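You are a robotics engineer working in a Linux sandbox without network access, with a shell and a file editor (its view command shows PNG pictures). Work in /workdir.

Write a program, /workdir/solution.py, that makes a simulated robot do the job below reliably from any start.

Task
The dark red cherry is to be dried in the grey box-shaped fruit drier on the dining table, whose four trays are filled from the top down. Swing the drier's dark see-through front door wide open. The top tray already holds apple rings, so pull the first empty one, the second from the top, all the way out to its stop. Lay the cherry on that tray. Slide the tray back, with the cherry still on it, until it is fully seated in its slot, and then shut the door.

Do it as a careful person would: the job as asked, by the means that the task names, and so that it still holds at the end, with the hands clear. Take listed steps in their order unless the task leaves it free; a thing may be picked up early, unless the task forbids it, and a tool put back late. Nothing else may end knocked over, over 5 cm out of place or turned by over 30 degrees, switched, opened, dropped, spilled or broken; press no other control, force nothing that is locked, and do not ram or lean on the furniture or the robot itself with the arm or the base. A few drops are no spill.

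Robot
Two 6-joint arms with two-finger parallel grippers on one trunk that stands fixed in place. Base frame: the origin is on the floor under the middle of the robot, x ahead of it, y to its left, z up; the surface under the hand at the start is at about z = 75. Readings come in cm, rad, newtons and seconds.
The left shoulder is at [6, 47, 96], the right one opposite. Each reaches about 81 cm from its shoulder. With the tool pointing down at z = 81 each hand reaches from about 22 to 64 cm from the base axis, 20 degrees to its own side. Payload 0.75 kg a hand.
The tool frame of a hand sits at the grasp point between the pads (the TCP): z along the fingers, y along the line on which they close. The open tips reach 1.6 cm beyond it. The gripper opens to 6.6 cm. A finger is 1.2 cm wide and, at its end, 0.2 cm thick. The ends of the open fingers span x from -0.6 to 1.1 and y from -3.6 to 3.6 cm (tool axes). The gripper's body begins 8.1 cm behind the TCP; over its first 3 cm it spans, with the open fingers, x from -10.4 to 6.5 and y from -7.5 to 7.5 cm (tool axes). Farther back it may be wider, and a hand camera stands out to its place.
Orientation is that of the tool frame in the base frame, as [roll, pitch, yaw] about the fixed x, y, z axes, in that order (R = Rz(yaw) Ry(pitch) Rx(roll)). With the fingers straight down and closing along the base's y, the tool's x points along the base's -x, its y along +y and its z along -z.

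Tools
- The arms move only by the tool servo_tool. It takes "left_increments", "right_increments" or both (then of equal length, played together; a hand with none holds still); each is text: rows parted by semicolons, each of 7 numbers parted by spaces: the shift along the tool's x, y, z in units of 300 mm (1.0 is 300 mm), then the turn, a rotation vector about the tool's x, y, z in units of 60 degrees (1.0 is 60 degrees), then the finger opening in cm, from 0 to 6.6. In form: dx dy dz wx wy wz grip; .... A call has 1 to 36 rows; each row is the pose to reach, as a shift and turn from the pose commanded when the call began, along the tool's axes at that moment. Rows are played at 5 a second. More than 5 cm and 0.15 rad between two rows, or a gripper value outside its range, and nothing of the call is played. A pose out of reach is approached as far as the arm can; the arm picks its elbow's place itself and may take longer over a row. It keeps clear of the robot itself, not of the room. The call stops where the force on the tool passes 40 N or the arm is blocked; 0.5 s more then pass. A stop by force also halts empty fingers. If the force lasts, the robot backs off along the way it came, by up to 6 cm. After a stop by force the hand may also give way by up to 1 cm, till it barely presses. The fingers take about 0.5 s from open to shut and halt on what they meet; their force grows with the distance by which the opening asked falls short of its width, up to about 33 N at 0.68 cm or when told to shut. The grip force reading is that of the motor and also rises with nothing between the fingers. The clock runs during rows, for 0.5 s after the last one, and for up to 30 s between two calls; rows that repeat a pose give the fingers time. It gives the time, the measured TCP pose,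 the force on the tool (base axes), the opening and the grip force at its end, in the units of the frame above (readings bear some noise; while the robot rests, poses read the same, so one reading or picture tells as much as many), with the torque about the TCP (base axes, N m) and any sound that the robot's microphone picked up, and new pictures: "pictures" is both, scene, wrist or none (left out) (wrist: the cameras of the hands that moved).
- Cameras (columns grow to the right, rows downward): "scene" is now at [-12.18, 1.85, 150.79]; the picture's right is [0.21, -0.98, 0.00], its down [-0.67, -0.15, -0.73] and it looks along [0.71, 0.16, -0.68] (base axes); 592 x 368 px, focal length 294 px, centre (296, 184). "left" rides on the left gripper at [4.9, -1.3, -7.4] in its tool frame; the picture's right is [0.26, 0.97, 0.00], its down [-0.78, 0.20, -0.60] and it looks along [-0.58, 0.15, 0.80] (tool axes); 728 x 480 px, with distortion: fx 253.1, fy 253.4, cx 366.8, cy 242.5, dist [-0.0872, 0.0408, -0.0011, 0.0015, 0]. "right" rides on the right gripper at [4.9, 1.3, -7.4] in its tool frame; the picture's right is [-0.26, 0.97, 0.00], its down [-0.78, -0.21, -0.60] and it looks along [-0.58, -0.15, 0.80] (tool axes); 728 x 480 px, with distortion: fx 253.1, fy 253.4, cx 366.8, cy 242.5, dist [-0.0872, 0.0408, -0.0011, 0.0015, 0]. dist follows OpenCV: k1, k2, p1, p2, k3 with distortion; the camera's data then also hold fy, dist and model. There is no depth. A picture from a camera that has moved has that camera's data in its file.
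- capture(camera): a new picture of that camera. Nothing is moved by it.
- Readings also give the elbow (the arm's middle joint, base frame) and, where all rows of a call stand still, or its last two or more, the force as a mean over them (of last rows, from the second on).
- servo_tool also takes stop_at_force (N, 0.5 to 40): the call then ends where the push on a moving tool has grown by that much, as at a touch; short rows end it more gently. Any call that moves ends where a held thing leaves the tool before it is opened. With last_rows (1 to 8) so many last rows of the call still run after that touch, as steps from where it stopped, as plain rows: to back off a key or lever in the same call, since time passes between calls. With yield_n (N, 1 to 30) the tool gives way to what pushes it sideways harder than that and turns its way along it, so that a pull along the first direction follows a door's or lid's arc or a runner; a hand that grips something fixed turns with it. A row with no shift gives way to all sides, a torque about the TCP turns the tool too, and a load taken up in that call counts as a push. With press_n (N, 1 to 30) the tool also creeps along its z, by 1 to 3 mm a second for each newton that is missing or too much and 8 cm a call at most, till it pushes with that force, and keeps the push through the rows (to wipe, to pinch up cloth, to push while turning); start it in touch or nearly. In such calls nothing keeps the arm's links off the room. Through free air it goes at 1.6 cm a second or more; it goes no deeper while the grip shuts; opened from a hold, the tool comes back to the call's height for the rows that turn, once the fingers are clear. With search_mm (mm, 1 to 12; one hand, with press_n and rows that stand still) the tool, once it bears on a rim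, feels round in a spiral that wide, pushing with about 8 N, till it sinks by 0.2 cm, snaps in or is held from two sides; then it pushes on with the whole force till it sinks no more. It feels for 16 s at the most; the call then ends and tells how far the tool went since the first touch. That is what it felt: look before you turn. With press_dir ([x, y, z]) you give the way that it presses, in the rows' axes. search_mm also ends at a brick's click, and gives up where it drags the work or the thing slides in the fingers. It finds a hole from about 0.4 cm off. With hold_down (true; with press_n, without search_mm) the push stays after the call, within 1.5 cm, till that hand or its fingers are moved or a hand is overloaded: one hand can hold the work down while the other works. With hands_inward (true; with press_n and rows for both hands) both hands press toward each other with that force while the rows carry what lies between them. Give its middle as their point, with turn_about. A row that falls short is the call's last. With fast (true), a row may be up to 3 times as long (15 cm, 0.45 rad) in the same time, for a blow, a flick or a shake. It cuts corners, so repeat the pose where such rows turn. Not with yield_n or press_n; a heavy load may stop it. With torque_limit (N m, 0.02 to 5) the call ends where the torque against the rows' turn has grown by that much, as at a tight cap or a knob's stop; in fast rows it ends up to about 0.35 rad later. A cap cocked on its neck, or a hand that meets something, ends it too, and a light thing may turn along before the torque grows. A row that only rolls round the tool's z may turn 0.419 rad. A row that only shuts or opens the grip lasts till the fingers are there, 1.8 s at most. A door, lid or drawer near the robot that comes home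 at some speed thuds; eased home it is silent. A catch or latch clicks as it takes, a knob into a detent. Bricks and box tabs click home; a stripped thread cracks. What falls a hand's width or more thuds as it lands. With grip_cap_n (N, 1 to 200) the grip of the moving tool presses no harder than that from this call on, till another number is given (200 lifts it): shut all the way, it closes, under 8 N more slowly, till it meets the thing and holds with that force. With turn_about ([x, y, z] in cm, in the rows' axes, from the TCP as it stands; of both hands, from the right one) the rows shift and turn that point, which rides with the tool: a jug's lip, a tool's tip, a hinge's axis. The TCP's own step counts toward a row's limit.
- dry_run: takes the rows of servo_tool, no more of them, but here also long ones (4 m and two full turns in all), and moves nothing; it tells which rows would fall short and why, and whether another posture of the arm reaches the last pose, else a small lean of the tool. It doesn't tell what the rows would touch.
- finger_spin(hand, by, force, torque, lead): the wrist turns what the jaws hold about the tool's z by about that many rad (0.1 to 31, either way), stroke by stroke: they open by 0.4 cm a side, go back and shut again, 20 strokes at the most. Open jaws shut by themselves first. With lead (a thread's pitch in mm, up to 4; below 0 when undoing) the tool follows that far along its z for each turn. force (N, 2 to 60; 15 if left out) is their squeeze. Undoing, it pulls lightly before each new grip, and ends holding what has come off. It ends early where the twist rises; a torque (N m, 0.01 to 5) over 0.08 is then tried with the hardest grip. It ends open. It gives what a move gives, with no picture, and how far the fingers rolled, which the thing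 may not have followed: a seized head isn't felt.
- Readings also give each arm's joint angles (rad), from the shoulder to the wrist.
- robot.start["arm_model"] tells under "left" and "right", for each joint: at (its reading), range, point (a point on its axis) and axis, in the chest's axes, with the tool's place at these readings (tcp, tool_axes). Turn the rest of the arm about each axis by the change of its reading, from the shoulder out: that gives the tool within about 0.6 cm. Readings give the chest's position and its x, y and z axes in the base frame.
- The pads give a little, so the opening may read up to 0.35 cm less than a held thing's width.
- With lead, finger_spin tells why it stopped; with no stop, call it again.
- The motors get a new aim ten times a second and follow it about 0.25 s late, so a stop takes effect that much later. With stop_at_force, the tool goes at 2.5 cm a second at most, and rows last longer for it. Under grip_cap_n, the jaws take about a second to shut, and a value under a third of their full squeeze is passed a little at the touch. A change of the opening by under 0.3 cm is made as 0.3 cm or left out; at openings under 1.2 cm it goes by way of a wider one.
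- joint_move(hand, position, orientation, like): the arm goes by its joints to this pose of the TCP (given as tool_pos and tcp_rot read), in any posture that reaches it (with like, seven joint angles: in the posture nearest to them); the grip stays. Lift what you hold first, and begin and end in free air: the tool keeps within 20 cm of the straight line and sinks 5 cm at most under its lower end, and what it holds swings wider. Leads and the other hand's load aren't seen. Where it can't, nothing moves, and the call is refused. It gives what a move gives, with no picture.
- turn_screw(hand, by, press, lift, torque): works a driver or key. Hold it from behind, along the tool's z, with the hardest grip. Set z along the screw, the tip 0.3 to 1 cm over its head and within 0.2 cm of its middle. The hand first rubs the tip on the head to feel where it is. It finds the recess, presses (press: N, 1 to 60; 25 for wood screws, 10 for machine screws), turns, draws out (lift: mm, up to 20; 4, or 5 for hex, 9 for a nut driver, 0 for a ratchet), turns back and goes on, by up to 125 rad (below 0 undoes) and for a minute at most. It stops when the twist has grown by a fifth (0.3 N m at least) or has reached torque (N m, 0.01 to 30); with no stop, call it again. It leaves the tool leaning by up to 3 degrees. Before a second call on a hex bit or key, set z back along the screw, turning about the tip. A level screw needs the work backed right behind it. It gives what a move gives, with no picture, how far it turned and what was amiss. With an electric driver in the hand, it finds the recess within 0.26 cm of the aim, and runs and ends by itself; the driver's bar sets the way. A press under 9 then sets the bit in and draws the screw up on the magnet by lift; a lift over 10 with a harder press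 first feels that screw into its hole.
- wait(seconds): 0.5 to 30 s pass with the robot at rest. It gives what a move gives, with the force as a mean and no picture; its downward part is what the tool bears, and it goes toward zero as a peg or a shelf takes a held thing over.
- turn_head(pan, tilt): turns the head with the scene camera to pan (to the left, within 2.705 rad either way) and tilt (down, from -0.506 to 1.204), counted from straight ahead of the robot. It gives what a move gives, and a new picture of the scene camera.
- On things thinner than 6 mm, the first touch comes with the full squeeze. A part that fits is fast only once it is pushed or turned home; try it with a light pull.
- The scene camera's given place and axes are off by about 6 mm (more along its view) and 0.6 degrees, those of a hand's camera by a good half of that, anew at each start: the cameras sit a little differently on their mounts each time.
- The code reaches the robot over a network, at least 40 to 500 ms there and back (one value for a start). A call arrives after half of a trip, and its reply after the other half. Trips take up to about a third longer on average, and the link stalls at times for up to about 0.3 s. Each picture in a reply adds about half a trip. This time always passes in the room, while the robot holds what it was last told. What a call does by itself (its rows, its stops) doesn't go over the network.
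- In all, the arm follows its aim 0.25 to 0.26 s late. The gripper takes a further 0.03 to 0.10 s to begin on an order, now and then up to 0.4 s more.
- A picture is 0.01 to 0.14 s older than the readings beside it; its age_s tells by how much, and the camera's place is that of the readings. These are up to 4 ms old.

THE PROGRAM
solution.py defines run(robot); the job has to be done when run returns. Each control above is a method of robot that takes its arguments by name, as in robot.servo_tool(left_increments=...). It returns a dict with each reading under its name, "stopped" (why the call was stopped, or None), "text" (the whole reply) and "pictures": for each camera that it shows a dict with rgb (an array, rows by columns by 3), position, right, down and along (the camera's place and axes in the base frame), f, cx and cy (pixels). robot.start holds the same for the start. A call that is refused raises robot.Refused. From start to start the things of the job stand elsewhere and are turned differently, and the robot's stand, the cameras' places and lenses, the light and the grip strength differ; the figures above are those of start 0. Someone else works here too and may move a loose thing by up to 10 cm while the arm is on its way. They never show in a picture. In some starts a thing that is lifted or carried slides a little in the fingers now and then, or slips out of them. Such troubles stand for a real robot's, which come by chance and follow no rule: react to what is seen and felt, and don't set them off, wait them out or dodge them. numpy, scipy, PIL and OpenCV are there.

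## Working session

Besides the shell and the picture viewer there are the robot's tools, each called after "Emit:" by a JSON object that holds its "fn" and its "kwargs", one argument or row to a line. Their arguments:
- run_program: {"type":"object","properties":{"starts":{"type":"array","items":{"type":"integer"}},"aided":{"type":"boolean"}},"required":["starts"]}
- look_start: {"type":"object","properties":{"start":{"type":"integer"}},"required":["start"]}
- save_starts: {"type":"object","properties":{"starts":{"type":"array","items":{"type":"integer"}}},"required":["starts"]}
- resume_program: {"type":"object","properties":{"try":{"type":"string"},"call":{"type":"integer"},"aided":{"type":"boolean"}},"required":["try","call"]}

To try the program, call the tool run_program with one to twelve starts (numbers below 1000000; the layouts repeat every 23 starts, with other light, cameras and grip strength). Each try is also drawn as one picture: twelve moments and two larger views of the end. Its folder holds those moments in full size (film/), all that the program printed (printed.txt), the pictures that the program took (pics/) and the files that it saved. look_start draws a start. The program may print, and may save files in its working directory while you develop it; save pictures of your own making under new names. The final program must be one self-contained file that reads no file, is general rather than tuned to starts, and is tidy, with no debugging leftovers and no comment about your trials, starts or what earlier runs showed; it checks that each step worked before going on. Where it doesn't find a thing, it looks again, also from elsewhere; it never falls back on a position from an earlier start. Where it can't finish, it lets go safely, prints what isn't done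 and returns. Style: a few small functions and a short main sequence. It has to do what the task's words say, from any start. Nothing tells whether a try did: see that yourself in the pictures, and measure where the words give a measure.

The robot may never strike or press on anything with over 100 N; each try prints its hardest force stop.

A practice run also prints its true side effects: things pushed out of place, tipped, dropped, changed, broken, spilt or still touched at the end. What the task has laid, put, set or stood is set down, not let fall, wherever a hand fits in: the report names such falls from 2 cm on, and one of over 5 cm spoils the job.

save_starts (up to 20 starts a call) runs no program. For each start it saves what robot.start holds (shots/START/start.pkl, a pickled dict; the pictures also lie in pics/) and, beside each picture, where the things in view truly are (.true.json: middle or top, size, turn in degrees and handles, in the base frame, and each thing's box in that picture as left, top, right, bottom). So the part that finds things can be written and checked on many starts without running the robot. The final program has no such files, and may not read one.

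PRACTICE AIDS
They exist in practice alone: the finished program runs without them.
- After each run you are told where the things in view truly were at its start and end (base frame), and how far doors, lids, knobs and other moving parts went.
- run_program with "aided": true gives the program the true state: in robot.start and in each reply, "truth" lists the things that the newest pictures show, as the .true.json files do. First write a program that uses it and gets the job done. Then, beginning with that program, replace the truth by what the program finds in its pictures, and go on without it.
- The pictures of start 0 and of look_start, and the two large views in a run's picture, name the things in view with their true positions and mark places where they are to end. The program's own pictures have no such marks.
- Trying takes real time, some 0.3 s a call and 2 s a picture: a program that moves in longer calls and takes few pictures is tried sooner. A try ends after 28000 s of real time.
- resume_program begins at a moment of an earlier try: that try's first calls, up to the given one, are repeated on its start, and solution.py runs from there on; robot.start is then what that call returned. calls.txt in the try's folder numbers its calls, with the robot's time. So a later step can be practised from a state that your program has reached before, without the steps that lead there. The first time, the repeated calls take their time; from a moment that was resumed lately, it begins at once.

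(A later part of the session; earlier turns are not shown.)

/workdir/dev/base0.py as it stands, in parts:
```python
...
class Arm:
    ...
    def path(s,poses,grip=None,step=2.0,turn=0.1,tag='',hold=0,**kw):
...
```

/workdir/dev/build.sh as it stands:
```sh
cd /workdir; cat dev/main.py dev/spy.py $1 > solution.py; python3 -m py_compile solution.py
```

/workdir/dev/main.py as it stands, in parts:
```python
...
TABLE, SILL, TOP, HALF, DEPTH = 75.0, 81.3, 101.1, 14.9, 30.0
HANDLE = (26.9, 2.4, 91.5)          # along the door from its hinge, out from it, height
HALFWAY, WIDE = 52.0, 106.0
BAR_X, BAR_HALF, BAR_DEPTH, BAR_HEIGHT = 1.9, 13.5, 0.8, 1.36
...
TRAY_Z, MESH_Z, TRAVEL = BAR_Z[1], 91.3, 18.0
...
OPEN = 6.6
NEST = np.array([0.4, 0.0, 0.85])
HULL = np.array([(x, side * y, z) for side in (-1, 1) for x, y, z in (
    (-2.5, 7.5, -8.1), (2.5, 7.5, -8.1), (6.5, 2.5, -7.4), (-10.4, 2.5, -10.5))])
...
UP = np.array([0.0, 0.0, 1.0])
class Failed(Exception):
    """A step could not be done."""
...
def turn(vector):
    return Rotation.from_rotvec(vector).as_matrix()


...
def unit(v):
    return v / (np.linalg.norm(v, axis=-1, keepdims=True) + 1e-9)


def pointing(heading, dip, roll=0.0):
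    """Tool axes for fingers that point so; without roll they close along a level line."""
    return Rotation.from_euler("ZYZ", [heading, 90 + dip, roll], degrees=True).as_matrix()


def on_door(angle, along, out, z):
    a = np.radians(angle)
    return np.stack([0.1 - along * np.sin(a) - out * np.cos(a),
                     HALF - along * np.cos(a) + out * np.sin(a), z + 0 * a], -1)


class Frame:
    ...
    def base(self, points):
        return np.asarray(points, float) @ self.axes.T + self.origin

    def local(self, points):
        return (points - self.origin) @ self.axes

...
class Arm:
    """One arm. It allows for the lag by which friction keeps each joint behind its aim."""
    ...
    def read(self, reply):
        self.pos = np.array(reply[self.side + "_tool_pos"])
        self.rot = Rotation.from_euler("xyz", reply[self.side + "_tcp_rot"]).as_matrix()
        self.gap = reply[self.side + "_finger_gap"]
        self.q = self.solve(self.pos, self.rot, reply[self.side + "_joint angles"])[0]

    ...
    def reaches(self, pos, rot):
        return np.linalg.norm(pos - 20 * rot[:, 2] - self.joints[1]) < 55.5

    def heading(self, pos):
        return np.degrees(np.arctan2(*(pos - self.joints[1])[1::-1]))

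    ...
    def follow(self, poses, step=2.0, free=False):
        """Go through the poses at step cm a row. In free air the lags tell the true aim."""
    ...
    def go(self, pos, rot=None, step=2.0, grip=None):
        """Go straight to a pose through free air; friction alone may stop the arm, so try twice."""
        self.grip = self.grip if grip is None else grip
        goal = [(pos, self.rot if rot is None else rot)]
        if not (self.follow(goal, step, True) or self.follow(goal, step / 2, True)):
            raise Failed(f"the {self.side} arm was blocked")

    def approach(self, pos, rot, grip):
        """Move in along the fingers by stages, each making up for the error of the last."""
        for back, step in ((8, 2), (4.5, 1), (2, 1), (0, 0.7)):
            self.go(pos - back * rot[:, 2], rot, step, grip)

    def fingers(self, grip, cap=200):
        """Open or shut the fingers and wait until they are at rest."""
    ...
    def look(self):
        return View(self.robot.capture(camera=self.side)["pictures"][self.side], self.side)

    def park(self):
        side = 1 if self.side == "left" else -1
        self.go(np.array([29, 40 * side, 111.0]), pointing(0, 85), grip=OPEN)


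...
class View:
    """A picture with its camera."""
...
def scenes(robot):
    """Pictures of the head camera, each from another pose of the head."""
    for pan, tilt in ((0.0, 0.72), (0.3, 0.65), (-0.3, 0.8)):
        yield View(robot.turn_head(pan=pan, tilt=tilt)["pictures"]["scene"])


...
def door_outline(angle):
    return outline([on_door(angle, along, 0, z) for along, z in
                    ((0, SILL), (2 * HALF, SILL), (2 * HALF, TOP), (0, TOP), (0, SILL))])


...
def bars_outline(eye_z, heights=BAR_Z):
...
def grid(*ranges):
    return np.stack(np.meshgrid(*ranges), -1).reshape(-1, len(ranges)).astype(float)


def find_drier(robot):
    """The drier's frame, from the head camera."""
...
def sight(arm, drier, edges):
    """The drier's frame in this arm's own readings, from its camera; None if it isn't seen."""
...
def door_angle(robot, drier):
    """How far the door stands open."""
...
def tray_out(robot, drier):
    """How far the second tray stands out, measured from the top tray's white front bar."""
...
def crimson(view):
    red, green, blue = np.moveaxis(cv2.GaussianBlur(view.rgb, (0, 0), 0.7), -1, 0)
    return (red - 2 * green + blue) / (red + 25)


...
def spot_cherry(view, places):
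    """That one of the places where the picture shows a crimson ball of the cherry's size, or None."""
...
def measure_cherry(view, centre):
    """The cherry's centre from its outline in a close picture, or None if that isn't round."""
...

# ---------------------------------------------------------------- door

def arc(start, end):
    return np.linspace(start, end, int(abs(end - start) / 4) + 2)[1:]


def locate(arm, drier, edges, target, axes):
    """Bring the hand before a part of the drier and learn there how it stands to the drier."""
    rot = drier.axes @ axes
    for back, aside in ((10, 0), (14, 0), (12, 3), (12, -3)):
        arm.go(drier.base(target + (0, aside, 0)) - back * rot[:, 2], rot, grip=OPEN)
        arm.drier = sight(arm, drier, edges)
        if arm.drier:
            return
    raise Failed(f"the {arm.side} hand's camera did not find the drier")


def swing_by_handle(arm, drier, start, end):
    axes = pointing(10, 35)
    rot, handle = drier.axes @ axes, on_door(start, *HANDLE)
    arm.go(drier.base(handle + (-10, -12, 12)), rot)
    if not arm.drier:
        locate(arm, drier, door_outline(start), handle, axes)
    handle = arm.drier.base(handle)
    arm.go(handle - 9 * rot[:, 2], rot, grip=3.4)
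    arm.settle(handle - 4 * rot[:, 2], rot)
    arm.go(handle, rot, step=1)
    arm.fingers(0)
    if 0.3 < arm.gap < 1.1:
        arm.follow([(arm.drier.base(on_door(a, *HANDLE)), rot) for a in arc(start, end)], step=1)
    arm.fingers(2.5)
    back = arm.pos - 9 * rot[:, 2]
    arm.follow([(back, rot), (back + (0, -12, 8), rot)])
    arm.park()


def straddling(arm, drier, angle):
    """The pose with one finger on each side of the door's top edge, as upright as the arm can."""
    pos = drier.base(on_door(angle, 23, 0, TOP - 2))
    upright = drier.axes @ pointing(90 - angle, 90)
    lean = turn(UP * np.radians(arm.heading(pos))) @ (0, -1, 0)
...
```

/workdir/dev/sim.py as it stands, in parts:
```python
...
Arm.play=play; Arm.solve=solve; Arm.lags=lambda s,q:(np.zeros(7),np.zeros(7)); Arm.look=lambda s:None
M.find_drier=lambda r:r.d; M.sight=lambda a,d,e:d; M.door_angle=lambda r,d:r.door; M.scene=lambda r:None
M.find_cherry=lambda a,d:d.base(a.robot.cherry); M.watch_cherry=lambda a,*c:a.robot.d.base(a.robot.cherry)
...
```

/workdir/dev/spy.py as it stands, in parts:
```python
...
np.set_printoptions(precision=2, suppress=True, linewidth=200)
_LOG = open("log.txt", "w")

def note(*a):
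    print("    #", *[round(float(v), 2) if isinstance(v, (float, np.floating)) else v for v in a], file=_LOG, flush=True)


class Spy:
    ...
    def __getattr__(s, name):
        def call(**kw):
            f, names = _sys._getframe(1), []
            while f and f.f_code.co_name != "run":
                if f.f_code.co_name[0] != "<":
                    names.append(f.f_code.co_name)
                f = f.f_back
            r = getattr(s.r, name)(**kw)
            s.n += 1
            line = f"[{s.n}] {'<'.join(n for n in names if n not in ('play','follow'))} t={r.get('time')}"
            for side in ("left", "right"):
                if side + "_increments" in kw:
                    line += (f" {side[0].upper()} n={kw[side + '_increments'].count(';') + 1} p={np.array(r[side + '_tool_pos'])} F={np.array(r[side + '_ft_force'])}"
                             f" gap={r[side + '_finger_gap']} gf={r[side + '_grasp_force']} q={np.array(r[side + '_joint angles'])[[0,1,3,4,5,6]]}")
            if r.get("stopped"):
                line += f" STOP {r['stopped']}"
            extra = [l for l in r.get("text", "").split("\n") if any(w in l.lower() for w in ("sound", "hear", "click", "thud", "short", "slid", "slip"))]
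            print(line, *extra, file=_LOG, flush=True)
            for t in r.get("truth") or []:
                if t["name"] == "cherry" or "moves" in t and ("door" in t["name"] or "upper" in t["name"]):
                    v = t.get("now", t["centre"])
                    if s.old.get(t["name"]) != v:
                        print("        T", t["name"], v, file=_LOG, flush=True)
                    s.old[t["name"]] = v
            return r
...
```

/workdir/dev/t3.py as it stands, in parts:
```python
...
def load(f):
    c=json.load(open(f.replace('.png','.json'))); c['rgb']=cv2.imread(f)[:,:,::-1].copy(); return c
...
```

```bash
cd /workdir; python3 - <<'E'
s=open('dev/main.py').read()
i=s.index('# ---------------------------------------------------------------- door')
s=s[:i]+'''# ---------------------------------------------------------------- door

def arc(start, end):
    return np.linspace(start, end, int(abs(end - start) / 4) + 2)[1:]


def locate(arm, drier, edges, target, rot):
    """Bring the hand before a part of the drier and learn there how it stands to the drier."""
    for back, aside in ((10, 0), (14, 0), (12, 3), (12, -3)):
        arm.go(drier.base(target + (0, aside, 0)) - back * rot[:, 2], rot, grip=OPEN)
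        arm.drier = sight(arm, drier, edges)
        if arm.drier:
            return
    raise Failed(f"the {arm.side} hand's camera did not find the drier")


def swing_by_handle(arm, drier, start, end):
    rot, handle = drier.axes @ pointing(10, 30), on_door(start, *HANDLE)
    arm.go(drier.base(handle + (-10, -12, 12)), rot)
    if not arm.drier:
        locate(arm, drier, door_outline(start), handle, rot)
    arm.approach(arm.drier.base(handle), rot, 3.4)
    arm.fingers(0)
    if 0.3 < arm.gap < 1.1:
        arm.follow([(arm.drier.base(on_door(a, *HANDLE)), rot) for a in arc(start, end)], step=1)
    note("handle", arm.drier.local(arm.pos) - on_door(end, *HANDLE))
    arm.fingers(2.5)
    arm.go(arm.pos - 9 * rot[:, 2], rot)
    arm.go(arm.pos + (0, -12, 8), rot)
    arm.park()


def straddling(arm, drier, angle):
    """The pose with one finger on each side of the door's top edge, as upright as the arm can."""
    pos = drier.base(on_door(angle, 23, 0, TOP - 2.2))
    lean = turn(UP * np.radians(arm.heading(pos))) @ (0, -1, 0)
    for tilt in np.radians(np.arange(0, 40, 1.0)):
        rot = turn(lean * tilt) @ drier.axes @ pointing(90 - angle, 90)
        if arm.reaches(pos + 4 * UP, rot):
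            break
    return pos, rot


def swing_by_edge(arm, drier, start, end):
    pos, rot = straddling(arm, drier, start)
    arm.go(pos + 8 * UP, rot, grip=OPEN)
    if arm.follow([(pos, rot)], step=1):
        arm.fingers(2.0)
        arm.follow([straddling(arm, drier, a) for a in arc(start, end)], step=1)
        arm.fingers(5.0)
    arm.go(arm.pos + 8 * UP)
    arm.park()


def open_door(left, right, drier):
    for _ in range(6):
        angle = door_angle(left.robot, drier)
        if angle > WIDE - 6:
            return
        if angle < HALFWAY - 8:
            swing_by_handle(right, drier, angle if angle > 4 else 0, HALFWAY + 3)
        else:
            swing_by_edge(left, drier, angle, WIDE)
    raise Failed("the door did not open")


def shut_door(left, right, drier):
    for _ in range(6):
        angle = door_angle(left.robot, drier)
        if angle < 2:
            return
        if angle > HALFWAY + 5:
            swing_by_edge(left, drier, angle, HALFWAY - 4)
        else:
            swing_by_handle(right, drier, angle, -1.0)
    raise Failed("the door did not shut")


# ---------------------------------------------------------------- tray

def slide_tray(arm, drier, start, end):
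    """Pinch the tray's front bar and slide it; true if it was felt to meet its stop."""
    rot, bar = drier.axes @ pointing(-15, 20, 90), np.array([BAR_X, 3, TRAY_Z])
    above = drier.base((-24, 3, 109))
    arm.go(above, rot)
    if not arm.drier:
        locate(arm, drier, bars_outline(96), bar, rot)
    first, last = (arm.drier.base(bar - (out, 0, 0)) for out in (start, end))
    arm.approach(first, rot, 3.0)
    arm.fingers(0)
    way, stop = unit(last - first), arm.pos + last - first
    if 1.0 < arm.gap < 2.0:
        arm.follow([(stop - 2 * way, rot)], step=0.7)
        for over in (0.0, 0.4, 0.8):
            arm.follow([(stop + over * way, rot)], step=0.3)
    note("tray", (arm.pos - stop) @ way, arm.gap)
    arm.fingers(3.0)
    arm.go(arm.pos - 6 * rot[:, 2], rot)
    arm.go(above, rot)
    arm.park()
    return True


def move_tray(arm, drier, goal):
    felt = False
    for _ in range(4):
        out = tray_out(arm.robot, drier)
        out = next((stop for stop in (0, TRAVEL) if abs(out - stop) < 1.5), out)
        if felt and out == goal:
            return
        felt = slide_tray(arm, drier, out, goal)
    raise Failed("the tray did not slide to its stop")


# ---------------------------------------------------------------- cherry

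def reaching(arm, drier, cherry):
    """The steepest tool axes for the cherry's place that keep the gripper off drier and door."""
    for dip in range(78, 37, -2):
        rot = pointing(arm.heading(cherry) - 20, dip)
        pos = cherry - rot @ NEST
        x, y, z = drier.local(pos + HULL @ rot.T).T
        if arm.reaches(pos, rot) and all((x < -2) & (y < HALF - 1) | (z > TOP + 3)):
            break
    return rot


def find_cherry(arm, drier):
    places = drier.base(grid(np.arange(-33, -1, 0.25), np.arange(-40, 25, 0.25), [TABLE + 1]))
    for view in scenes(arm.robot):
        cherry = spot_cherry(view, places)
        if cherry is not None:
            return cherry
    raise Failed("the cherry was not found")


def watch_cherry(arm, cherry):
    """The cherry's place in the arm's readings, from its camera; None if it isn't seen."""
    view = arm.look()
    sweep = np.arange(-13, 13, 0.3)
    spot = spot_cherry(view, cherry + grid(sweep, sweep, [0]))
    return None if spot is None else measure_cherry(view, spot)


def close_in(arm, drier, cherry):
    """Bring the fingers round the cherry, looking at each stage; true once it lies between them."""
    stages, stage = (9, 3, 0), 0
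    for _ in range(15):
        if stage == 0:
            rot = reaching(arm, drier, cherry)
        arm.go(cherry - rot @ (NEST + (0, 0, stages[stage])), rot, 1.0, 4.8 if stage else OPEN)
        seen = watch_cherry(arm, cherry)
        if seen is None:
            return False
        moved, cherry = np.linalg.norm(seen - cherry), seen
        off = (cherry - arm.pos) @ arm.rot - NEST
        note("cherry", stage, moved, off)
        if moved > 2:
            arm.go(arm.pos - (9 - stages[stage]) * rot[:, 2], rot)
            stage = 0
        elif stage < 2:
            stage += 1
        elif all(abs(off) < 0.4):
            return True
    return False


def holding(arm):
    return 1.5 < arm.gap < 2.6


def pick_cherry(arm, drier):
    for _ in range(5):
        cherry = find_cherry(arm, drier)
        rot = reaching(arm, drier, cherry)
        arm.go(cherry - 22 * rot[:, 2], rot, grip=OPEN)
        if close_in(arm, drier, cherry):
            arm.fingers(3.0)
            arm.fingers(0, cap=4)
            arm.go(arm.pos + 3 * UP, step=1)
            waiting = drier.base((-23, -18, TABLE + 5))
            arm.go(waiting, pointing(arm.heading(waiting) - 20, 62), step=1)
            if holding(arm):
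                return
        arm.go(arm.pos - 15 * arm.rot[:, 2], grip=OPEN)
        arm.park()
    raise Failed("the cherry could not be picked up")


def lay_cherry(arm, drier):
    place = arm.drier.base((-9, -4, MESH_Z + 1))
    rot = reaching(arm, drier, place)
    over = place - rot @ NEST + 3 * UP
    arm.go(np.r_[arm.pos[:2], over[2]], rot, step=1.5)
    arm.go(over, rot, step=1.5)
    if holding(arm):
        seen = watch_cherry(arm, place + 3 * UP)
        nest = NEST if seen is None else (seen - arm.pos) @ arm.rot
        note("nest", nest)
        for rise in (1.2, 0):
            arm.go(place - rot @ nest + rise * UP, rot, step=0.5)
        arm.look()
    arm.fingers(3.5, cap=4)
    arm.go(arm.pos - 8 * rot[:, 2], rot, step=1)
    arm.park()
    places = drier.base(grid(np.arange(-16, -1, 0.25), np.arange(-12, 12, 0.25), [MESH_Z + 1]))
    return any(spot_cherry(view, places) is not None for view in scenes(arm.robot))


def run(robot):
    left, right = Arm(robot, "left"), Arm(robot, "right")
    left.park()
    right.park()
    drier = find_drier(robot)
    open_door(left, right, drier)
    for _ in range(4):
        pick_cherry(right, drier)
        move_tray(left, drier, TRAVEL)
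        laid = lay_cherry(right, drier)
        move_tray(left, drier, 0)
        if laid:
            break
    shut_door(left, right, drier)
'''
open('dev/main.py','w').write(s)
s=open('dev/spy.py').read()
s=s.replace('''v = t.get("now", t["centre"])''','''v = (t["now"], t.get("pivot", t.get("handles"))) if "now" in t else t["centre"]''')
s=s.replace("if n not in ('play','follow')","if n not in ('play','follow','go','scenes')")
s=s.replace('''            print(line, *extra''','''            print(s.n, r.get("text"), file=_TXT, flush=True)
            print(line, *extra''').replace('_LOG = open("log.txt", "w")','_LOG, _TXT = open("log.txt", "w"), open("text.txt", "w")')
open('dev/spy.py','w').write(s)
s=open('dev/sim.py').read()
s=s.replace("M.scene=lambda r:None","M.scenes=lambda r:[r]; M.spot_cherry=lambda v,p:1").replace("-35)<2","-30)<2")
s=s.replace("dq=-np","D=-np.linalg.norm(pts[5]-pts[1]),dq=-np")
open('dev/sim.py','w').write(s)
E
python3 dev/sim.py 3 4 | cut -c1-150; sh dev/build.sh
```

```text
(3,) {} [63.  8.  0.] [-26.3 -18.8  76. ]
   parkl             hull=20.29 hdoor=13.01 link=27.04 ldoor=18.29 q5= 0.85 lim= 0.52 D=56.17 dq= 0.11 arms=23.35 miss= 0.00
   parkr             hull= 9.55 hdoor=17.25 link=15.77 ldoor=23.36 q5= 0.55 lim= 0.47 D=53.57 dq= 0.13 arms=32.82 miss= 0.00
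   swing_by_handler  hull= 7.01 hdoor= 5.20 link=12.07 ldoor= 9.28 q5= 0.52 lim= 0.32 D=56.21 dq= 0.14 arms=24.29 miss= 0.00
   swing_by_edgel    hull=13.58 hdoor= 5.33 link=21.98 ldoor= 9.82 q5= 1.13 lim= 0.55 D=57.29 dq= 0.11 arms=37.46 miss= 0.00
   pick_cherryr      hull= 7.84 hdoor=32.06 link=13.65 ldoor=41.30 q5= 0.39 lim= 0.58 D=44.66 dq= 0.13 arms=40.92 miss= 0.00
   slide_trayl       hull= 1.51 hdoor= 4.36 link= 8.19 ldoor= 7.96 q5= 0.38 lim= 0.43 D=52.04 dq= 0.09 arms= 9.23 miss= 0.00
   lay_cherryr       hull= 0.94 hdoor=18.75 link= 8.02 ldoor=27.39 q5= 0.37 lim= 0.41 D=56.49 dq= 0.12 arms=31.99 miss= 0.00
(4,) {} [58. -2.  0.] [-8. -8. 76.]
   parkl             hull=19.23 hdoor=11.26 link=26.59 ldoor=18.08 q5= 1.06 lim= 0.47 D=56.23 dq= 0.10 arms=22.36 miss= 0.00
   parkr             hull=12.99 hdoor=17.04 link=19.66 ldoor=23.16 q5= 0.42 lim= 0.54 D=54.69 dq= 0.29 arms=37.60 miss= 0.00
   swing_by_handler  hull= 7.01 hdoor= 5.20 link=12.06 ldoor= 9.28 q5= 0.37 lim= 0.62 D=45.31 dq= 0.26 arms=33.10 miss= 0.00
   swing_by_edgel    hull=13.17 hdoor= 5.31 link=22.15 ldoor= 9.82 q5= 0.91 lim= 0.55 D=57.27 dq= 0.10 arms=28.12 miss= 0.00
   pick_cherryr      hull= 2.21 hdoor=18.78 link=12.57 ldoor=27.11 q5= 0.24 lim= 0.42 D=50.01 dq= 0.09 arms=42.22 miss= 0.00
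   slide_trayl       hull= 1.51 hdoor= 4.36 link= 8.19 ldoor= 4.87 q5= 0.54 lim= 0.32 D=55.12 dq= 0.09 arms= 8.92 miss= 0.00
   lay_cherryr       hull= 4.78 hdoor=15.14 link=11.81 ldoor=23.50 q5= 0.28 lim= 0.55 D=56.44 dq= 0.23 arms=36.53 miss= 0.00
```

Emit:
{"fn": "run_program", "kwargs": {
  "starts": [0],
  "aided": true
}}

```text
start 0: the program ran to its end; ended at 261 s after 108 calls; force stops 0; side effects: none; picture: runs/010_start0/film.png
truly, at the start (base frame, cm): fruit drier door middle [58.3, 2.8, 91.2], turned to 0.2 degrees (shut 0.0, open 110.0); cherry middle [50.1, -0.6, 76.0], turned 108.0 degrees; raclette cheese slice middle [47.0, -23.0, 77.7], turned -48.0 degrees; raclette cheese slice middle [47.0, -23.0, 77.1], turned -62.0 degrees; raclette cheese slice middle [47.0, -23.0, 76.5], turned -76.0 degrees; raclette cheese slice middle [47.0, -23.0, 75.9], turned -90.0 degrees; cheese plate middle [47.0, -23.0, 75.9], turned -90.0 degrees; fruit drier heat dial middle [57.0, -6.0, 78.2], turned to 0.0 degrees (shut 0.0, open 200.0)
truly, at the end (base frame, cm): fruit drier door middle [58.2, 2.9, 91.2], turned to 0.0 degrees (shut 0.0, open 110.0); fruit drier upper tray middle [70.3, 3.1, 91.2], slid to 0.8 (shut 0.0, open 18.0); fruit drier upper tray top [72.1, 3.0, 91.3], turned 90.0 degrees; bread roll middle [44.0, -40.5, 77.3]; fork middle [47.0, 35.5, 75.1], turned -90.0 degrees; raclette cheese slice middle [47.0, -23.0, 77.7], turned -48.0 degrees; fork middle [46.0, -49.5, 75.1], turned -90.0 degrees; raclette cheese slice middle [47.0, -23.0, 77.1], turned -62.0 degrees; raclette cheese slice middle [47.0, -23.0, 76.5], turned -76.0 degrees; bread roll middle [55.0, -40.5, 77.3]; raclette cheese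 slice middle [47.0, -23.0, 75.9], turned -90.0 degrees; cheese plate middle [47.0, -23.0, 75.9], turned -90.0 degrees
truly, parts that move: fruit drier door turns from 0 (shut) to 110 (open) degrees: 0.2 at the start, -0 to 107.4 on the way, 0 at the end; fruit drier heat dial turns from 0 (shut) to 200 (open) degrees: 0 at the start, 0 to 0 on the way, 0 at the end; pepper mill head turns from 0 (shut) to 360 (open) degrees: -0 at the start, -0 to -0 on the way, -0 at the end; fruit drier upper tray slides from 0 (shut) to 180 (open) mm: 0.4 at the start, 0 to 180 on the way, 8 at the end; fruit drier top tray slides from 0 (shut) to 180 (open) mm: 0.5 at the start, -0 to 0.5 on the way, 0 at the end; fruit drier lower tray slides from 0 (shut) to 180 (open) mm: 0.2 at the start, 0.2 to 0.2 on the way, 0.2 at the end; fruit drier bottom tray slides from 0 (shut) to 180 (open) mm: 0 at the start, 0 to 0 on the way, 0 at the end
```

```bash
cd /workdir; cat > dev/lg.sh <<'E'
# lg.sh run from to
sed -e 's/ q=\[.*\]//' -e 's/fruit drier //' -e 's/np.float64//g' -e 's/  */ /g' -e 's/<open_door//;s/<shut_door//;s/<move_tray//;s/<pick_cherry//;s/swing_by_//' /workdir/runs/$1/log.txt | awk -v a=${2:-0} -v b=${3:-999} '/^\[/{n=substr($1,2)+0; on=(n>=a&&n<=b); if(on) printf "\n%s",substr($0,1,230); next} on{printf " |%s",substr($0,1,110)}'; echo
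E
sh dev/lg.sh 010_start0 5 108 | grep -v "park<"; grep -i -n "sound\|click\|hear" runs/010_start0/text.txt | head; grep -A14 "^14 " runs/010_start0/text.txt | cut -c1-200
```

```text
[5] handle t=15.5 R n=16 p=[ 45.25 -20.22 103.53] F=[-10.4 -9.9 -1.7] gap=6.59 gf=0.0 | # err [0.35 0.11 0.03]
[6] locate<handle t=17.9 R n=9 p=[ 46.35 -10. 96.37] F=[ -8.4 -13.6 1. ] gap=6.59 gf=0.0 | # err [-0.13 -0.15 -0.13]
[7] look<sight<locate<handle t=None | # sight right [-4.2 -2.18 2.26] [ 1.27 -0.1 0.14] 0.54 0.56
[8] approach<handle t=19.6 R n=4 p=[49.46 -9.88 95.44] F=[-12.1 -12.3 1.2] gap=3.4 gf=0.0 | # err [ 0. -0.21 -0.2 ]
[9] approach<handle t=21.4 R n=6 p=[52.53 -9.14 94.07] F=[-10.4 -11.1 3.2] gap=3.4 gf=0.0 | # err [0.08 0.04 0.18]
[10] approach<handle t=23.0 R n=5 p=[54.58 -8.78 92.59] F=[-11.2 -12.1 4.1] gap=3.4 gf=0.1 | # err [-0. 0.05 -0.05]
[11] approach<handle t=24.6 R n=5 p=[56.25 -8.51 91.57] F=[-13.7 -12.8 2.7] gap=3.4 gf=0.1 | # err [-0.04 0.03 -0.07]
[12] fingers<handle t=25.8 R n=2 p=[56.45 -8.79 91.52] F=[-15.9 -18.8 4. ] gap=0.61 gf=33.3 | T door (-0.0, [58.1, 17.9, 85.0])
[13] fingers<handle t=26.8 R n=2 p=[56.49 -8.77 91.52] F=[-7.1 -6.9 4.9] gap=0.59 gf=33.7
[14] handle t=33.7 R n=31 p=[35.4 5.01 91.71] F=[ -5.5 -20.7 3.1] gap=0.46 gf=33.4 | T door (56.3, [58.1, 17.9, 85.0]) | # err [-0.03 -0.11 0.07] | # handle [-0.03 -0.11 0.07]
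[15] fingers<handle t=34.9 R n=2 p=[35.33 5.01 91.57] F=[ -4.4 -14.5 2.7] gap=2.47 gf=0.1 | T door (54.4, [58.1, 17.9, 85.0])
[16] handle t=36.9 R n=7 p=[27.62 3.7 96.25] F=[ 3.4 19.9 -4.5] gap=2.45 gf=0.2 | T door (54.5, [58.1, 17.9, 85.0]) | # err [-0.02 -0.04 0.18]
[17] handle t=39.5 R n=10 p=[ 27.59 -8.4 104.32] F=[ 2.2 16.3 -1.5] gap=2.45 gf=0.3 | # err [-0.03 -0.1 0.07]
[19] door_angle t=45.1 | T upper tray (0.04, [[60.0, 3.0, 92.0]]) | # door 53.0 0.39
[20] edge t=50.0 L n=21 p=[ 39.08 4.71 106.6 ] F=[-14. 18.5 -10.9] gap=6.59 gf=0.0 | # err [-0.12 -0.08 -0.3 ]
[21] edge t=52.6 L n=10 p=[39.19 4.8 98.78] F=[ 1.6 -0.8 6.3] gap=6.59 gf=0.1 | # err [-0.01 0.01 -0.12]
[22] fingers<edge t=54.0 L n=2 p=[39.12 4.76 98.67] F=[-3.7 3.1 2.4] gap=2.03 gf=0.0 | T door (57.4, [58.1, 17.9, 85.0])
[23] edge t=60.7 L n=30 p=[35.58 25. 98.88] F=[12.6 -9.9 2.2] gap=2.03 gf=0.0 | T door (107.4, [58.1, 17.9, 85.0]) | # err [-0.09 -0.01 -0.02]
[24] fingers<edge t=61.9 L n=2 p=[35.57 25.04 98.9 ] F=[ 2.3 -1.6 -5. ] gap=5.04 gf=0.0
[25] edge t=63.9 L n=7 p=[ 35.5 25.09 107.18] F=[ 1.1 -1.9 -7.9] gap=5.04 gf=0.0 | # err [-0.07 0.05 0.28]
[27] door_angle t=68.0 | # door 106.0 0.53
[28] find_cherry t=69.2 | # spot [49.42 0.12 76. ] 0.28
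[29] pick_cherry t=74.6 R n=23 p=[40.45 -4.73 94.87] F=[-10. -15.4 -1. ] gap=6.57 gf=0.1 | # err [ 0.1 -0.01 -0.55]
[30] close_in t=78.0 R n=14 p=[45.8 -2.06 85. ] F=[ -9.6 -11.7 2.3] gap=6.57 gf=0.1 | # err [ 0.06 -0.1 0.12]
[31] look<watch_cherry<close_in t=None | # spot [50.04 -1.01 76. ] 0.44 | # measure [49.9 -0.96 76.13] [0.16 0.19 0.44] | # cherry 0 1.03 [ 0.04 -0.83 8.93]
[32] close_in t=80.4 R n=8 p=[48.6 -1.55 79.52] F=[-14.3 -16.6 4.8] gap=4.77 gf=0.0 | # err [-0. 0.08 -0.2 ]
[33] look<watch_cherry<close_in t=None | # spot [49.8 -0.76 76.13] 0.38 | # measure [49.73 -0.73 75.97] [0.26 0.27 0.65] | # cherry 1 0.33 [0.06 0.18 2.94]
[34] close_in t=82.3 R n=5 p=[49.73 -0.91 76.92] F=[-15.9 -19.6 3.9] gap=4.77 gf=0.1 | # err [ 0.04 -0.16 0.02]
[35] look<watch_cherry<close_in t=None | # spot [49.63 -0.53 75.97] 0.26 | # measure [49.76 -0.61 75.9 ] [0.72 0.78 4.53] | # cherry 2 0.14 [-0.06 0.26 0.13]
[36] fingers t=83.7 R n=2 p=[49.86 -0.93 76.93] F=[-14.3 -16.8 4.2] gap=2.96 gf=0.1
[37] fingers t=85.3 R n=2 p=[49.88 -0.95 76.93] F=[-16.6 -20.1 4.6] gap=2.07 gf=3.6
[38] fingers t=86.3 R n=2 p=[49.9 -0.93 76.94] F=[-14.9 -19.4 4.4] gap=2.07 gf=3.8 | T cherry [50.2, -0.6, 76.0]
[39] pick_cherry t=88.1 R n=6 p=[49.77 -1. 80.1 ] F=[ 5.8 8.3 -8.9] gap=2.07 gf=3.1 | T cherry [50.0, -0.7, 79.2] | # err [-0.13 -0.07 0.16]
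[40] pick_cherry t=93.4 R n=23 p=[ 34.38 -14.01 79.9 ] F=[ 8.9 12.2 -7.3] gap=2.07 gf=3.5 | T cherry [34.4, -13.6, 78.9] | # err [ 0.12 0.21 -0.1 ]
[41] tray_out t=94.5 | T cherry [34.3, -13.7, 78.9] | # tray_out [(1.3000000000000038), (1.0500000000000036)] 188.24 223.93
[42] slide_tray t=101.5 L n=32 p=[ 33.47 6.37 109.52] F=[-3.5 12.3 -1.2] gap=6.59 gf=0.0 | T cherry [34.3, -13.7, 79.0] | # err [-0.02 -0.42 0.52]
[43] locate<slide_tray t=105.0 L n=14 p=[50.58 9.42 95.24] F=[-10.1 10.8 1.9] gap=6.59 gf=0.1 | T cherry [34.2, -13.7, 79.0] | # err [ 0.24 0.38 -0.18]
[44] look<sight<locate<slide_tray t=None | # sight left [ 3.99 -0.08 -3.36] [-1.29 -2.88 -0.53] 0.78 0.82
[45] approach<slide_tray t=106.8 L n=4 p=[50.7 5.69 94.22] F=[-7.4 12.7 3.5] gap=3.0 gf=0.1 | # err [-0.15 0.03 0.02]
[46] approach<slide_tray t=108.6 L n=6 p=[54.21 4.7 92.79] F=[-10.9 11.1 3.3] gap=3.0 gf=0.0 | # err [ 0.19 -0.07 -0.22]
[47] approach<slide_tray t=110.2 L n=5 p=[56.19 4.02 92.31] F=[-5.2 4.5 5.5] gap=3.0 gf=0.2 | T cherry [34.2, -13.7, 79.1] | # err [-0.09 -0.12 0.16]
[48] approach<slide_tray t=112.0 L n=6 p=[58.09 3.72 91.44] F=[-12.5 12.1 4.5] gap=3.0 gf=0.1 | T cherry [34.2, -13.6, 79.1] | # err [-0. 0.09 -0.03]
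[49] fingers<slide_tray t=113.2 L n=2 p=[58.21 3.68 91.67] F=[-10.8 11.5 4.6] gap=1.5 gf=32.8 | T upper tray (0.01, [[60.0, 3.0, 92.0]])
[50] fingers<slide_tray t=114.2 L n=2 p=[58.22 3.68 91.67] F=[-9.5 11.3 5.3] gap=1.5 gf=32.8 | T upper tray (0.0, [[60.0, 3.0, 92.0]])
[51] slide_tray t=119.9 L n=25 p=[41.89 3.93 91.5 ] F=[ 8.1 -15.6 -9.8] gap=1.5 gf=33.1 | T upper tray (16.31, [[43.7, 3.0, 92.0]]) | T cherry [34.2, -13.6, 79.2] | # err [-0.33 0.08 -0.17]
[52] slide_tray t=122.1 L n=8 p=[40.19 3.96 91.51] F=[ 13.6 -18.7 -10.4] gap=1.5 gf=33.4 | T upper tray (18.0, [[42.0, 3.0, 92.0]]) | T cherry [34.3, -13.6, 79.2] | # err [-0.03 0.09 -0.16]
[53] slide_tray t=123.5 L n=4 p=[40.15 4.06 91.53] F=[ 11.1 -4.8 -11.2] gap=1.5 gf=32.6 | T door (107.4, [58.1, 18.0, 85.0]) | T upper tray (18.0, [[42.0, 3.1, 92.0]]) | # err [ 0.33 0.18 -0.14]
[54] slide_tray t=125.2 L n=5 p=[40.07 4.27 91.52] F=[ 20.1 -20.1 -12.9] gap=1.48 gf=32.8 | T door (107.4, [58.1, 18.1, 85.0]) | T upper tray (18.0, [[41.9, 3.3, 92.0]]) | # err [ 0.65 0.39 -0.15] | # tray 0.16 1.48
[55] fingers<slide_tray t=126.4 L n=2 p=[39.21 4.02 91.47] F=[ 6. -13.6 -7.7] gap=2.98 gf=0.1 | T cherry [34.2, -13.6, 79.3]
[56] slide_tray t=128.2 L n=6 p=[33.58 5.77 93.37] F=[ 5.8 -12.3 -7.9] gap=2.98 gf=0.0 | # err [-0.2 0.23 -0.15]
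[57] slide_tray t=130.8 L n=10 p=[ 33.65 6.67 109.32] F=[ 1.5 -1.6 -7.9] gap=2.98 gf=0.1 | # err [ 0.16 -0.12 0.32]
[59] tray_out t=139.0 | # tray_out [(1.4000000000000037), (18.600000000000016)] 181.84 221.63
[60] lay_cherry t=142.2 R n=13 p=[ 34.3 -14.09 96.53] F=[ 0.2 -0.9 -9.8] gap=2.07 gf=3.3 | T cherry [34.4, -13.6, 95.6] | # err [-0.08 -0.08 0.16]
[61] lay_cherry t=146.1 R n=16 p=[49.57 -0.49 96.07] F=[-18.3 -22.1 -4.8] gap=2.07 gf=3.5 | T cherry [49.9, -0.1, 95.2] | # err [ 0.02 0.05 -0.3 ]
[62] look<watch_cherry<lay_cherry t=None | # spot [48.98 0.03 95.44] 0.14 | # nest [0.4 0. 0.85]
[63] lay_cherry t=148.1 R n=6 p=[49.65 -0.6 94.42] F=[3.8 6. 6.9] gap=2.07 gf=3.3 | T cherry [50.0, -0.2, 93.6] | # err [ 0.1 -0.06 -0.15]
[64] lay_cherry t=149.7 R n=5 p=[49.59 -0.68 93.37] F=[0.6 2.2 5.7] gap=2.07 gf=3.5 | T cherry [49.9, -0.3, 92.5] | # err [ 0.04 -0.14 -0. ]
[65] look<lay_cherry t=None
[66] fingers<lay_cherry t=151.1 R n=2 p=[49.57 -0.67 93.15] F=[-5.9 -6. 3.1] gap=3.48 gf=0.1 | T cherry [50.1, -0.1, 92.3]
[67] lay_cherry t=153.7 R n=10 p=[ 45.55 -2.69 100.18] F=[15.8 18.2 1.1] gap=3.48 gf=0.1 | # err [-0.03 -0. 0.4 ]
[69] lay_cherry t=160.2 | # spot [49.42 0.62 92.3 ] 0.37
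[70] tray_out t=161.4 | # tray_out [(1.4000000000000037), (18.600000000000016)] 180.2 220.8
[71] slide_tray t=168.5 L n=32 p=[ 33.26 6.62 108.99] F=[-5.1 12.4 -1.7] gap=6.59 gf=0.1 | # err [-0.23 -0.17 -0.01]
[72] approach<slide_tray t=171.1 L n=10 p=[32.93 6.09 93.87] F=[ 1.6 -0.9 4.5] gap=2.98 gf=0.1 | # err [ 0.08 0.24 -0.33]
[73] approach<slide_tray t=172.9 L n=6 p=[36.08 4.85 93.15] F=[-5.2 11.5 3.4] gap=2.98 gf=0.1 | # err [ 0.06 -0.12 0.14]
[74] approach<slide_tray t=174.5 L n=5 p=[38.37 4.26 92.12] F=[-5.2 11. 4.2] gap=2.98 gf=0.0 | # err [ 0.09 -0.07 -0.03]
[75] approach<slide_tray t=176.2 L n=5 p=[40.17 3.82 91.47] F=[-6. 11.2 4.7] gap=2.98 gf=0.0 | # err [ 0.08 -0.01 0. ]
[76] fingers<slide_tray t=177.4 L n=2 p=[40.19 3.8 91.49] F=[-5.4 11.6 3.7] gap=1.48 gf=32.7 | T upper tray (17.99, [[41.9, 3.3, 92.0]])
[77] fingers<slide_tray t=178.4 L n=2 p=[40.21 3.8 91.49] F=[-5.5 10.8 2.9] gap=1.48 gf=32.8 | T upper tray (17.98, [[41.9, 3.3, 92.0]]) | T cherry [50.2, -0.1, 92.3]
[78] slide_tray t=184.0 L n=25 p=[55.94 3.48 91.6 ] F=[-12.9 11.1 4.1] gap=1.46 gf=33.7 | T upper tray (2.28, [[57.6, 3.2, 92.0]]) | T cherry [65.9, -0.2, 92.3] | # err [-0.27 -0.15 0.11]
[79] slide_tray t=186.6 L n=10 p=[57.98 3.43 91.64] F=[-12.5 11.9 4.7] gap=1.46 gf=33.2 | T upper tray (0.24, [[59.6, 3.2, 92.0]]) | T cherry [67.9, -0.2, 92.3] | # err [-0.23 -0.18 0.15]
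[80] slide_tray t=188.2 L n=5 p=[58.23 3.4 91.64] F=[-19.3 16. 6.6] gap=1.46 gf=32.9 | T upper tray (-0.0, [[59.9, 3.2, 92.0]]) | T cherry [68.1, -0.2, 92.3] | # err [-0.38 -0.2 0.15]
[81] slide_tray t=189.8 L n=5 p=[58.4 3.34 91.6 ] F=[-29.1 21.7 8.4] gap=1.44 gf=33.1 | # err [-0.61 -0.26 0.11] | # tray 0.19 1.44
[82] fingers<slide_tray t=191.1 L n=2 p=[58.93 3.62 91.27] F=[-13.6 12. 4.2] gap=3.04 gf=0.1
[83] slide_tray t=192.9 L n=6 p=[53.31 5.27 93.37] F=[ 13.2 -13.6 -6.8] gap=3.06 gf=0.0 | T upper tray (1.4, [[58.5, 3.2, 92.0]]) | T cherry [66.8, -0.2, 92.3] | # err [-0.19 0.13 0.05]
[84] slide_tray t=196.5 L n=15 p=[ 33.61 6.73 109.3 ] F=[ 3.1 -4.3 -7.7] gap=3.06 gf=0.0 | # err [ 0.12 -0.06 0.3 ]
[86] tray_out t=204.6 | # tray_out [(1.3500000000000036), (2.3500000000000045)] 183.1 218.3
[87] door_angle t=205.9 | # door 107.0 0.55
[88] edge t=208.7 L n=11 p=[ 35.85 25.5 106.71] F=[-9.9 8.4 -7.9] gap=6.59 gf=0.0 | # err [ 0.06 0.11 -0.19]
[89] edge t=211.3 L n=10 p=[35.69 25.33 98.7 ] F=[ 1.1 -0.3 6.4] gap=6.59 gf=0.0 | # err [-0.1 -0.06 -0.2 ]
[90] fingers<edge t=212.8 L n=2 p=[35.63 25.33 98.48] F=[ 2.9 -1.1 5.9] gap=2.01 gf=0.0
[91] edge t=219.8 L n=32 p=[40.68 3.14 98.85] F=[-6.2 10.3 0. ] gap=2.01 gf=0.0 | T door (50.3, [58.1, 18.1, 85.0]) | # err [ 0.22 -0.09 -0.05]
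[92] fingers<edge t=221.0 L n=2 p=[40.67 3.11 98.85] F=[-8.2 9.9 -0.2] gap=5.02 gf=0.0
[93] edge t=223.0 L n=7 p=[ 40.64 3.02 106.65] F=[-12.5 15. -8.4] gap=5.02 gf=0.0 | # err [-0.03 -0.09 -0.2 ]
[95] door_angle t=229.4 | # door 50.0 0.42
[96] handle t=233.8 R n=19 p=[ 25.78 -8.63 103.69] F=[ 1.2 -15. -2.7] gap=6.57 gf=0.2 | # err [0.51 0.04 0.19]
[97] approach<handle t=236.3 R n=9 p=[29.75 2.08 95.37] F=[ -2.8 -18.6 0.1] gap=3.48 gf=0.1 | # err [-0.08 0.09 -0.27]
[98] approach<handle t=238.1 R n=6 p=[32.81 2.37 93.89] F=[ -5. -18. 1.6] gap=3.48 gf=0.0 | # err [-0.01 -0.11 -0. ]
[99] approach<handle t=239.8 R n=5 p=[35.01 2.91 92.68] F=[ -4.3 -10.3 2.9] gap=3.48 gf=0.1 | # err [0.05 0.08 0.04]
[100] approach<handle t=241.4 R n=5 p=[36.6 3.07 91.58] F=[ -6.3 -17.6 2.4] gap=3.48 gf=0.1 | T door (49.1, [58.1, 18.1, 85.0]) | # err [-0.07 -0.05 -0.06]
[101] fingers<handle t=242.8 R n=2 p=[36.68 3.15 91.62] F=[-3.2 -5.1 3.6] gap=0.47 gf=33.3 | T door (50.7, [58.1, 18.1, 85.0])
[102] fingers<handle t=243.8 R n=2 p=[36.68 3.16 91.61] F=[-3.5 -6.4 4.8] gap=0.47 gf=32.8
[103] handle t=250.1 R n=28 p=[56.67 -8.49 91.39] F=[-12.4 -11.8 2.1] gap=0.46 gf=32.6 heard: click | T door (0.0, [58.1, 18.1, 85.0]) | T upper tray (0.8, [[59.1, 3.2, 92.0]]) | T cherry [67.4, -0.2, 92.3] | # err [-0.09 0.1 -0.25] | # handle [-0.09 0.09 -0.25]
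[104] fingers<handle t=251.3 R n=2 p=[56.62 -8.31 91.46] F=[-12.8 -12.2 2.7] gap=2.45 gf=0.0
[105] handle t=253.3 R n=7 p=[48.87 -9.68 96.17] F=[11.7 14. -4.9] gap=2.45 gf=0.1 | # err [-0.06 -0.1 0.21]
[106] handle t=255.9 R n=10 p=[ 48.94 -21.73 104.4 ] F=[11.6 12.4 -0.9] gap=2.45 gf=0.0 | # err [ 0.07 -0.05 0.23]
[108] door_angle t=260.9 | # door -1.5 0.59 | # cpu 3.23
2178:heard: click
14 time: 33.7
left_tool_pos: [28.97, 39.81, 111.52]
left_tcp_rot: [3.12, 0.11, 3.138]
left_ft_force: [-2.0, 1.0, -0.9]
left_mean force: [-2.04, 0.86, -0.6]
left_ft_torque: [-0.07, -0.02, -0.02]
left_finger_gap: 6.59
left_grasp_force: 0.0
left_joint angles: [0.351, -0.438, 0.0, 1.819, -0.058, 1.665, 0.339]
left_elbow: [-0.9, 49.49, 125.69]
right_tool_pos: [35.4, 5.01, 91.71]
right_tcp_rot: [-3.117, 1.047, -2.955]
right_ft_force: [-5.5, -20.7, 3.1]
right_mean force: [-4.46, -21.27, 3.3]
right_ft_torque: [-0.01, 0.07, 0.31]
```

```bash
cd /workdir; P=runs/010_start0/pics; ls $P | grep right.png | tr '\n' ' '; python3 - <<'E'
import sys,glob; sys.path.insert(0,'dev')
from t3 import *
fs=sorted(glob.glob('runs/010_start0/pics/*_right.png'))[-3:]
rows=[]
for f in fs:
    p=load(f); v=View(p,'right'); c=crimson(v)
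    a=((p['rgb']/255.)**.7*255).astype('uint8')[:,:,::-1]; b=cv2.applyColorMap(np.clip(c*300+100,0,255).astype('uint8'),cv2.COLORMAP_JET)
    rows.append(np.vstack([cv2.resize(x[100:290,240:500][::-1,::-1],None,fx=2,fy=2) for x in(a,b)]))
cv2.imwrite('dev/a.png',np.hstack(rows))
E
```

```text
000_right.png 009_right.png 040_right.png 043_right.png 045_right.png 079_right.png 083_right.png 
```

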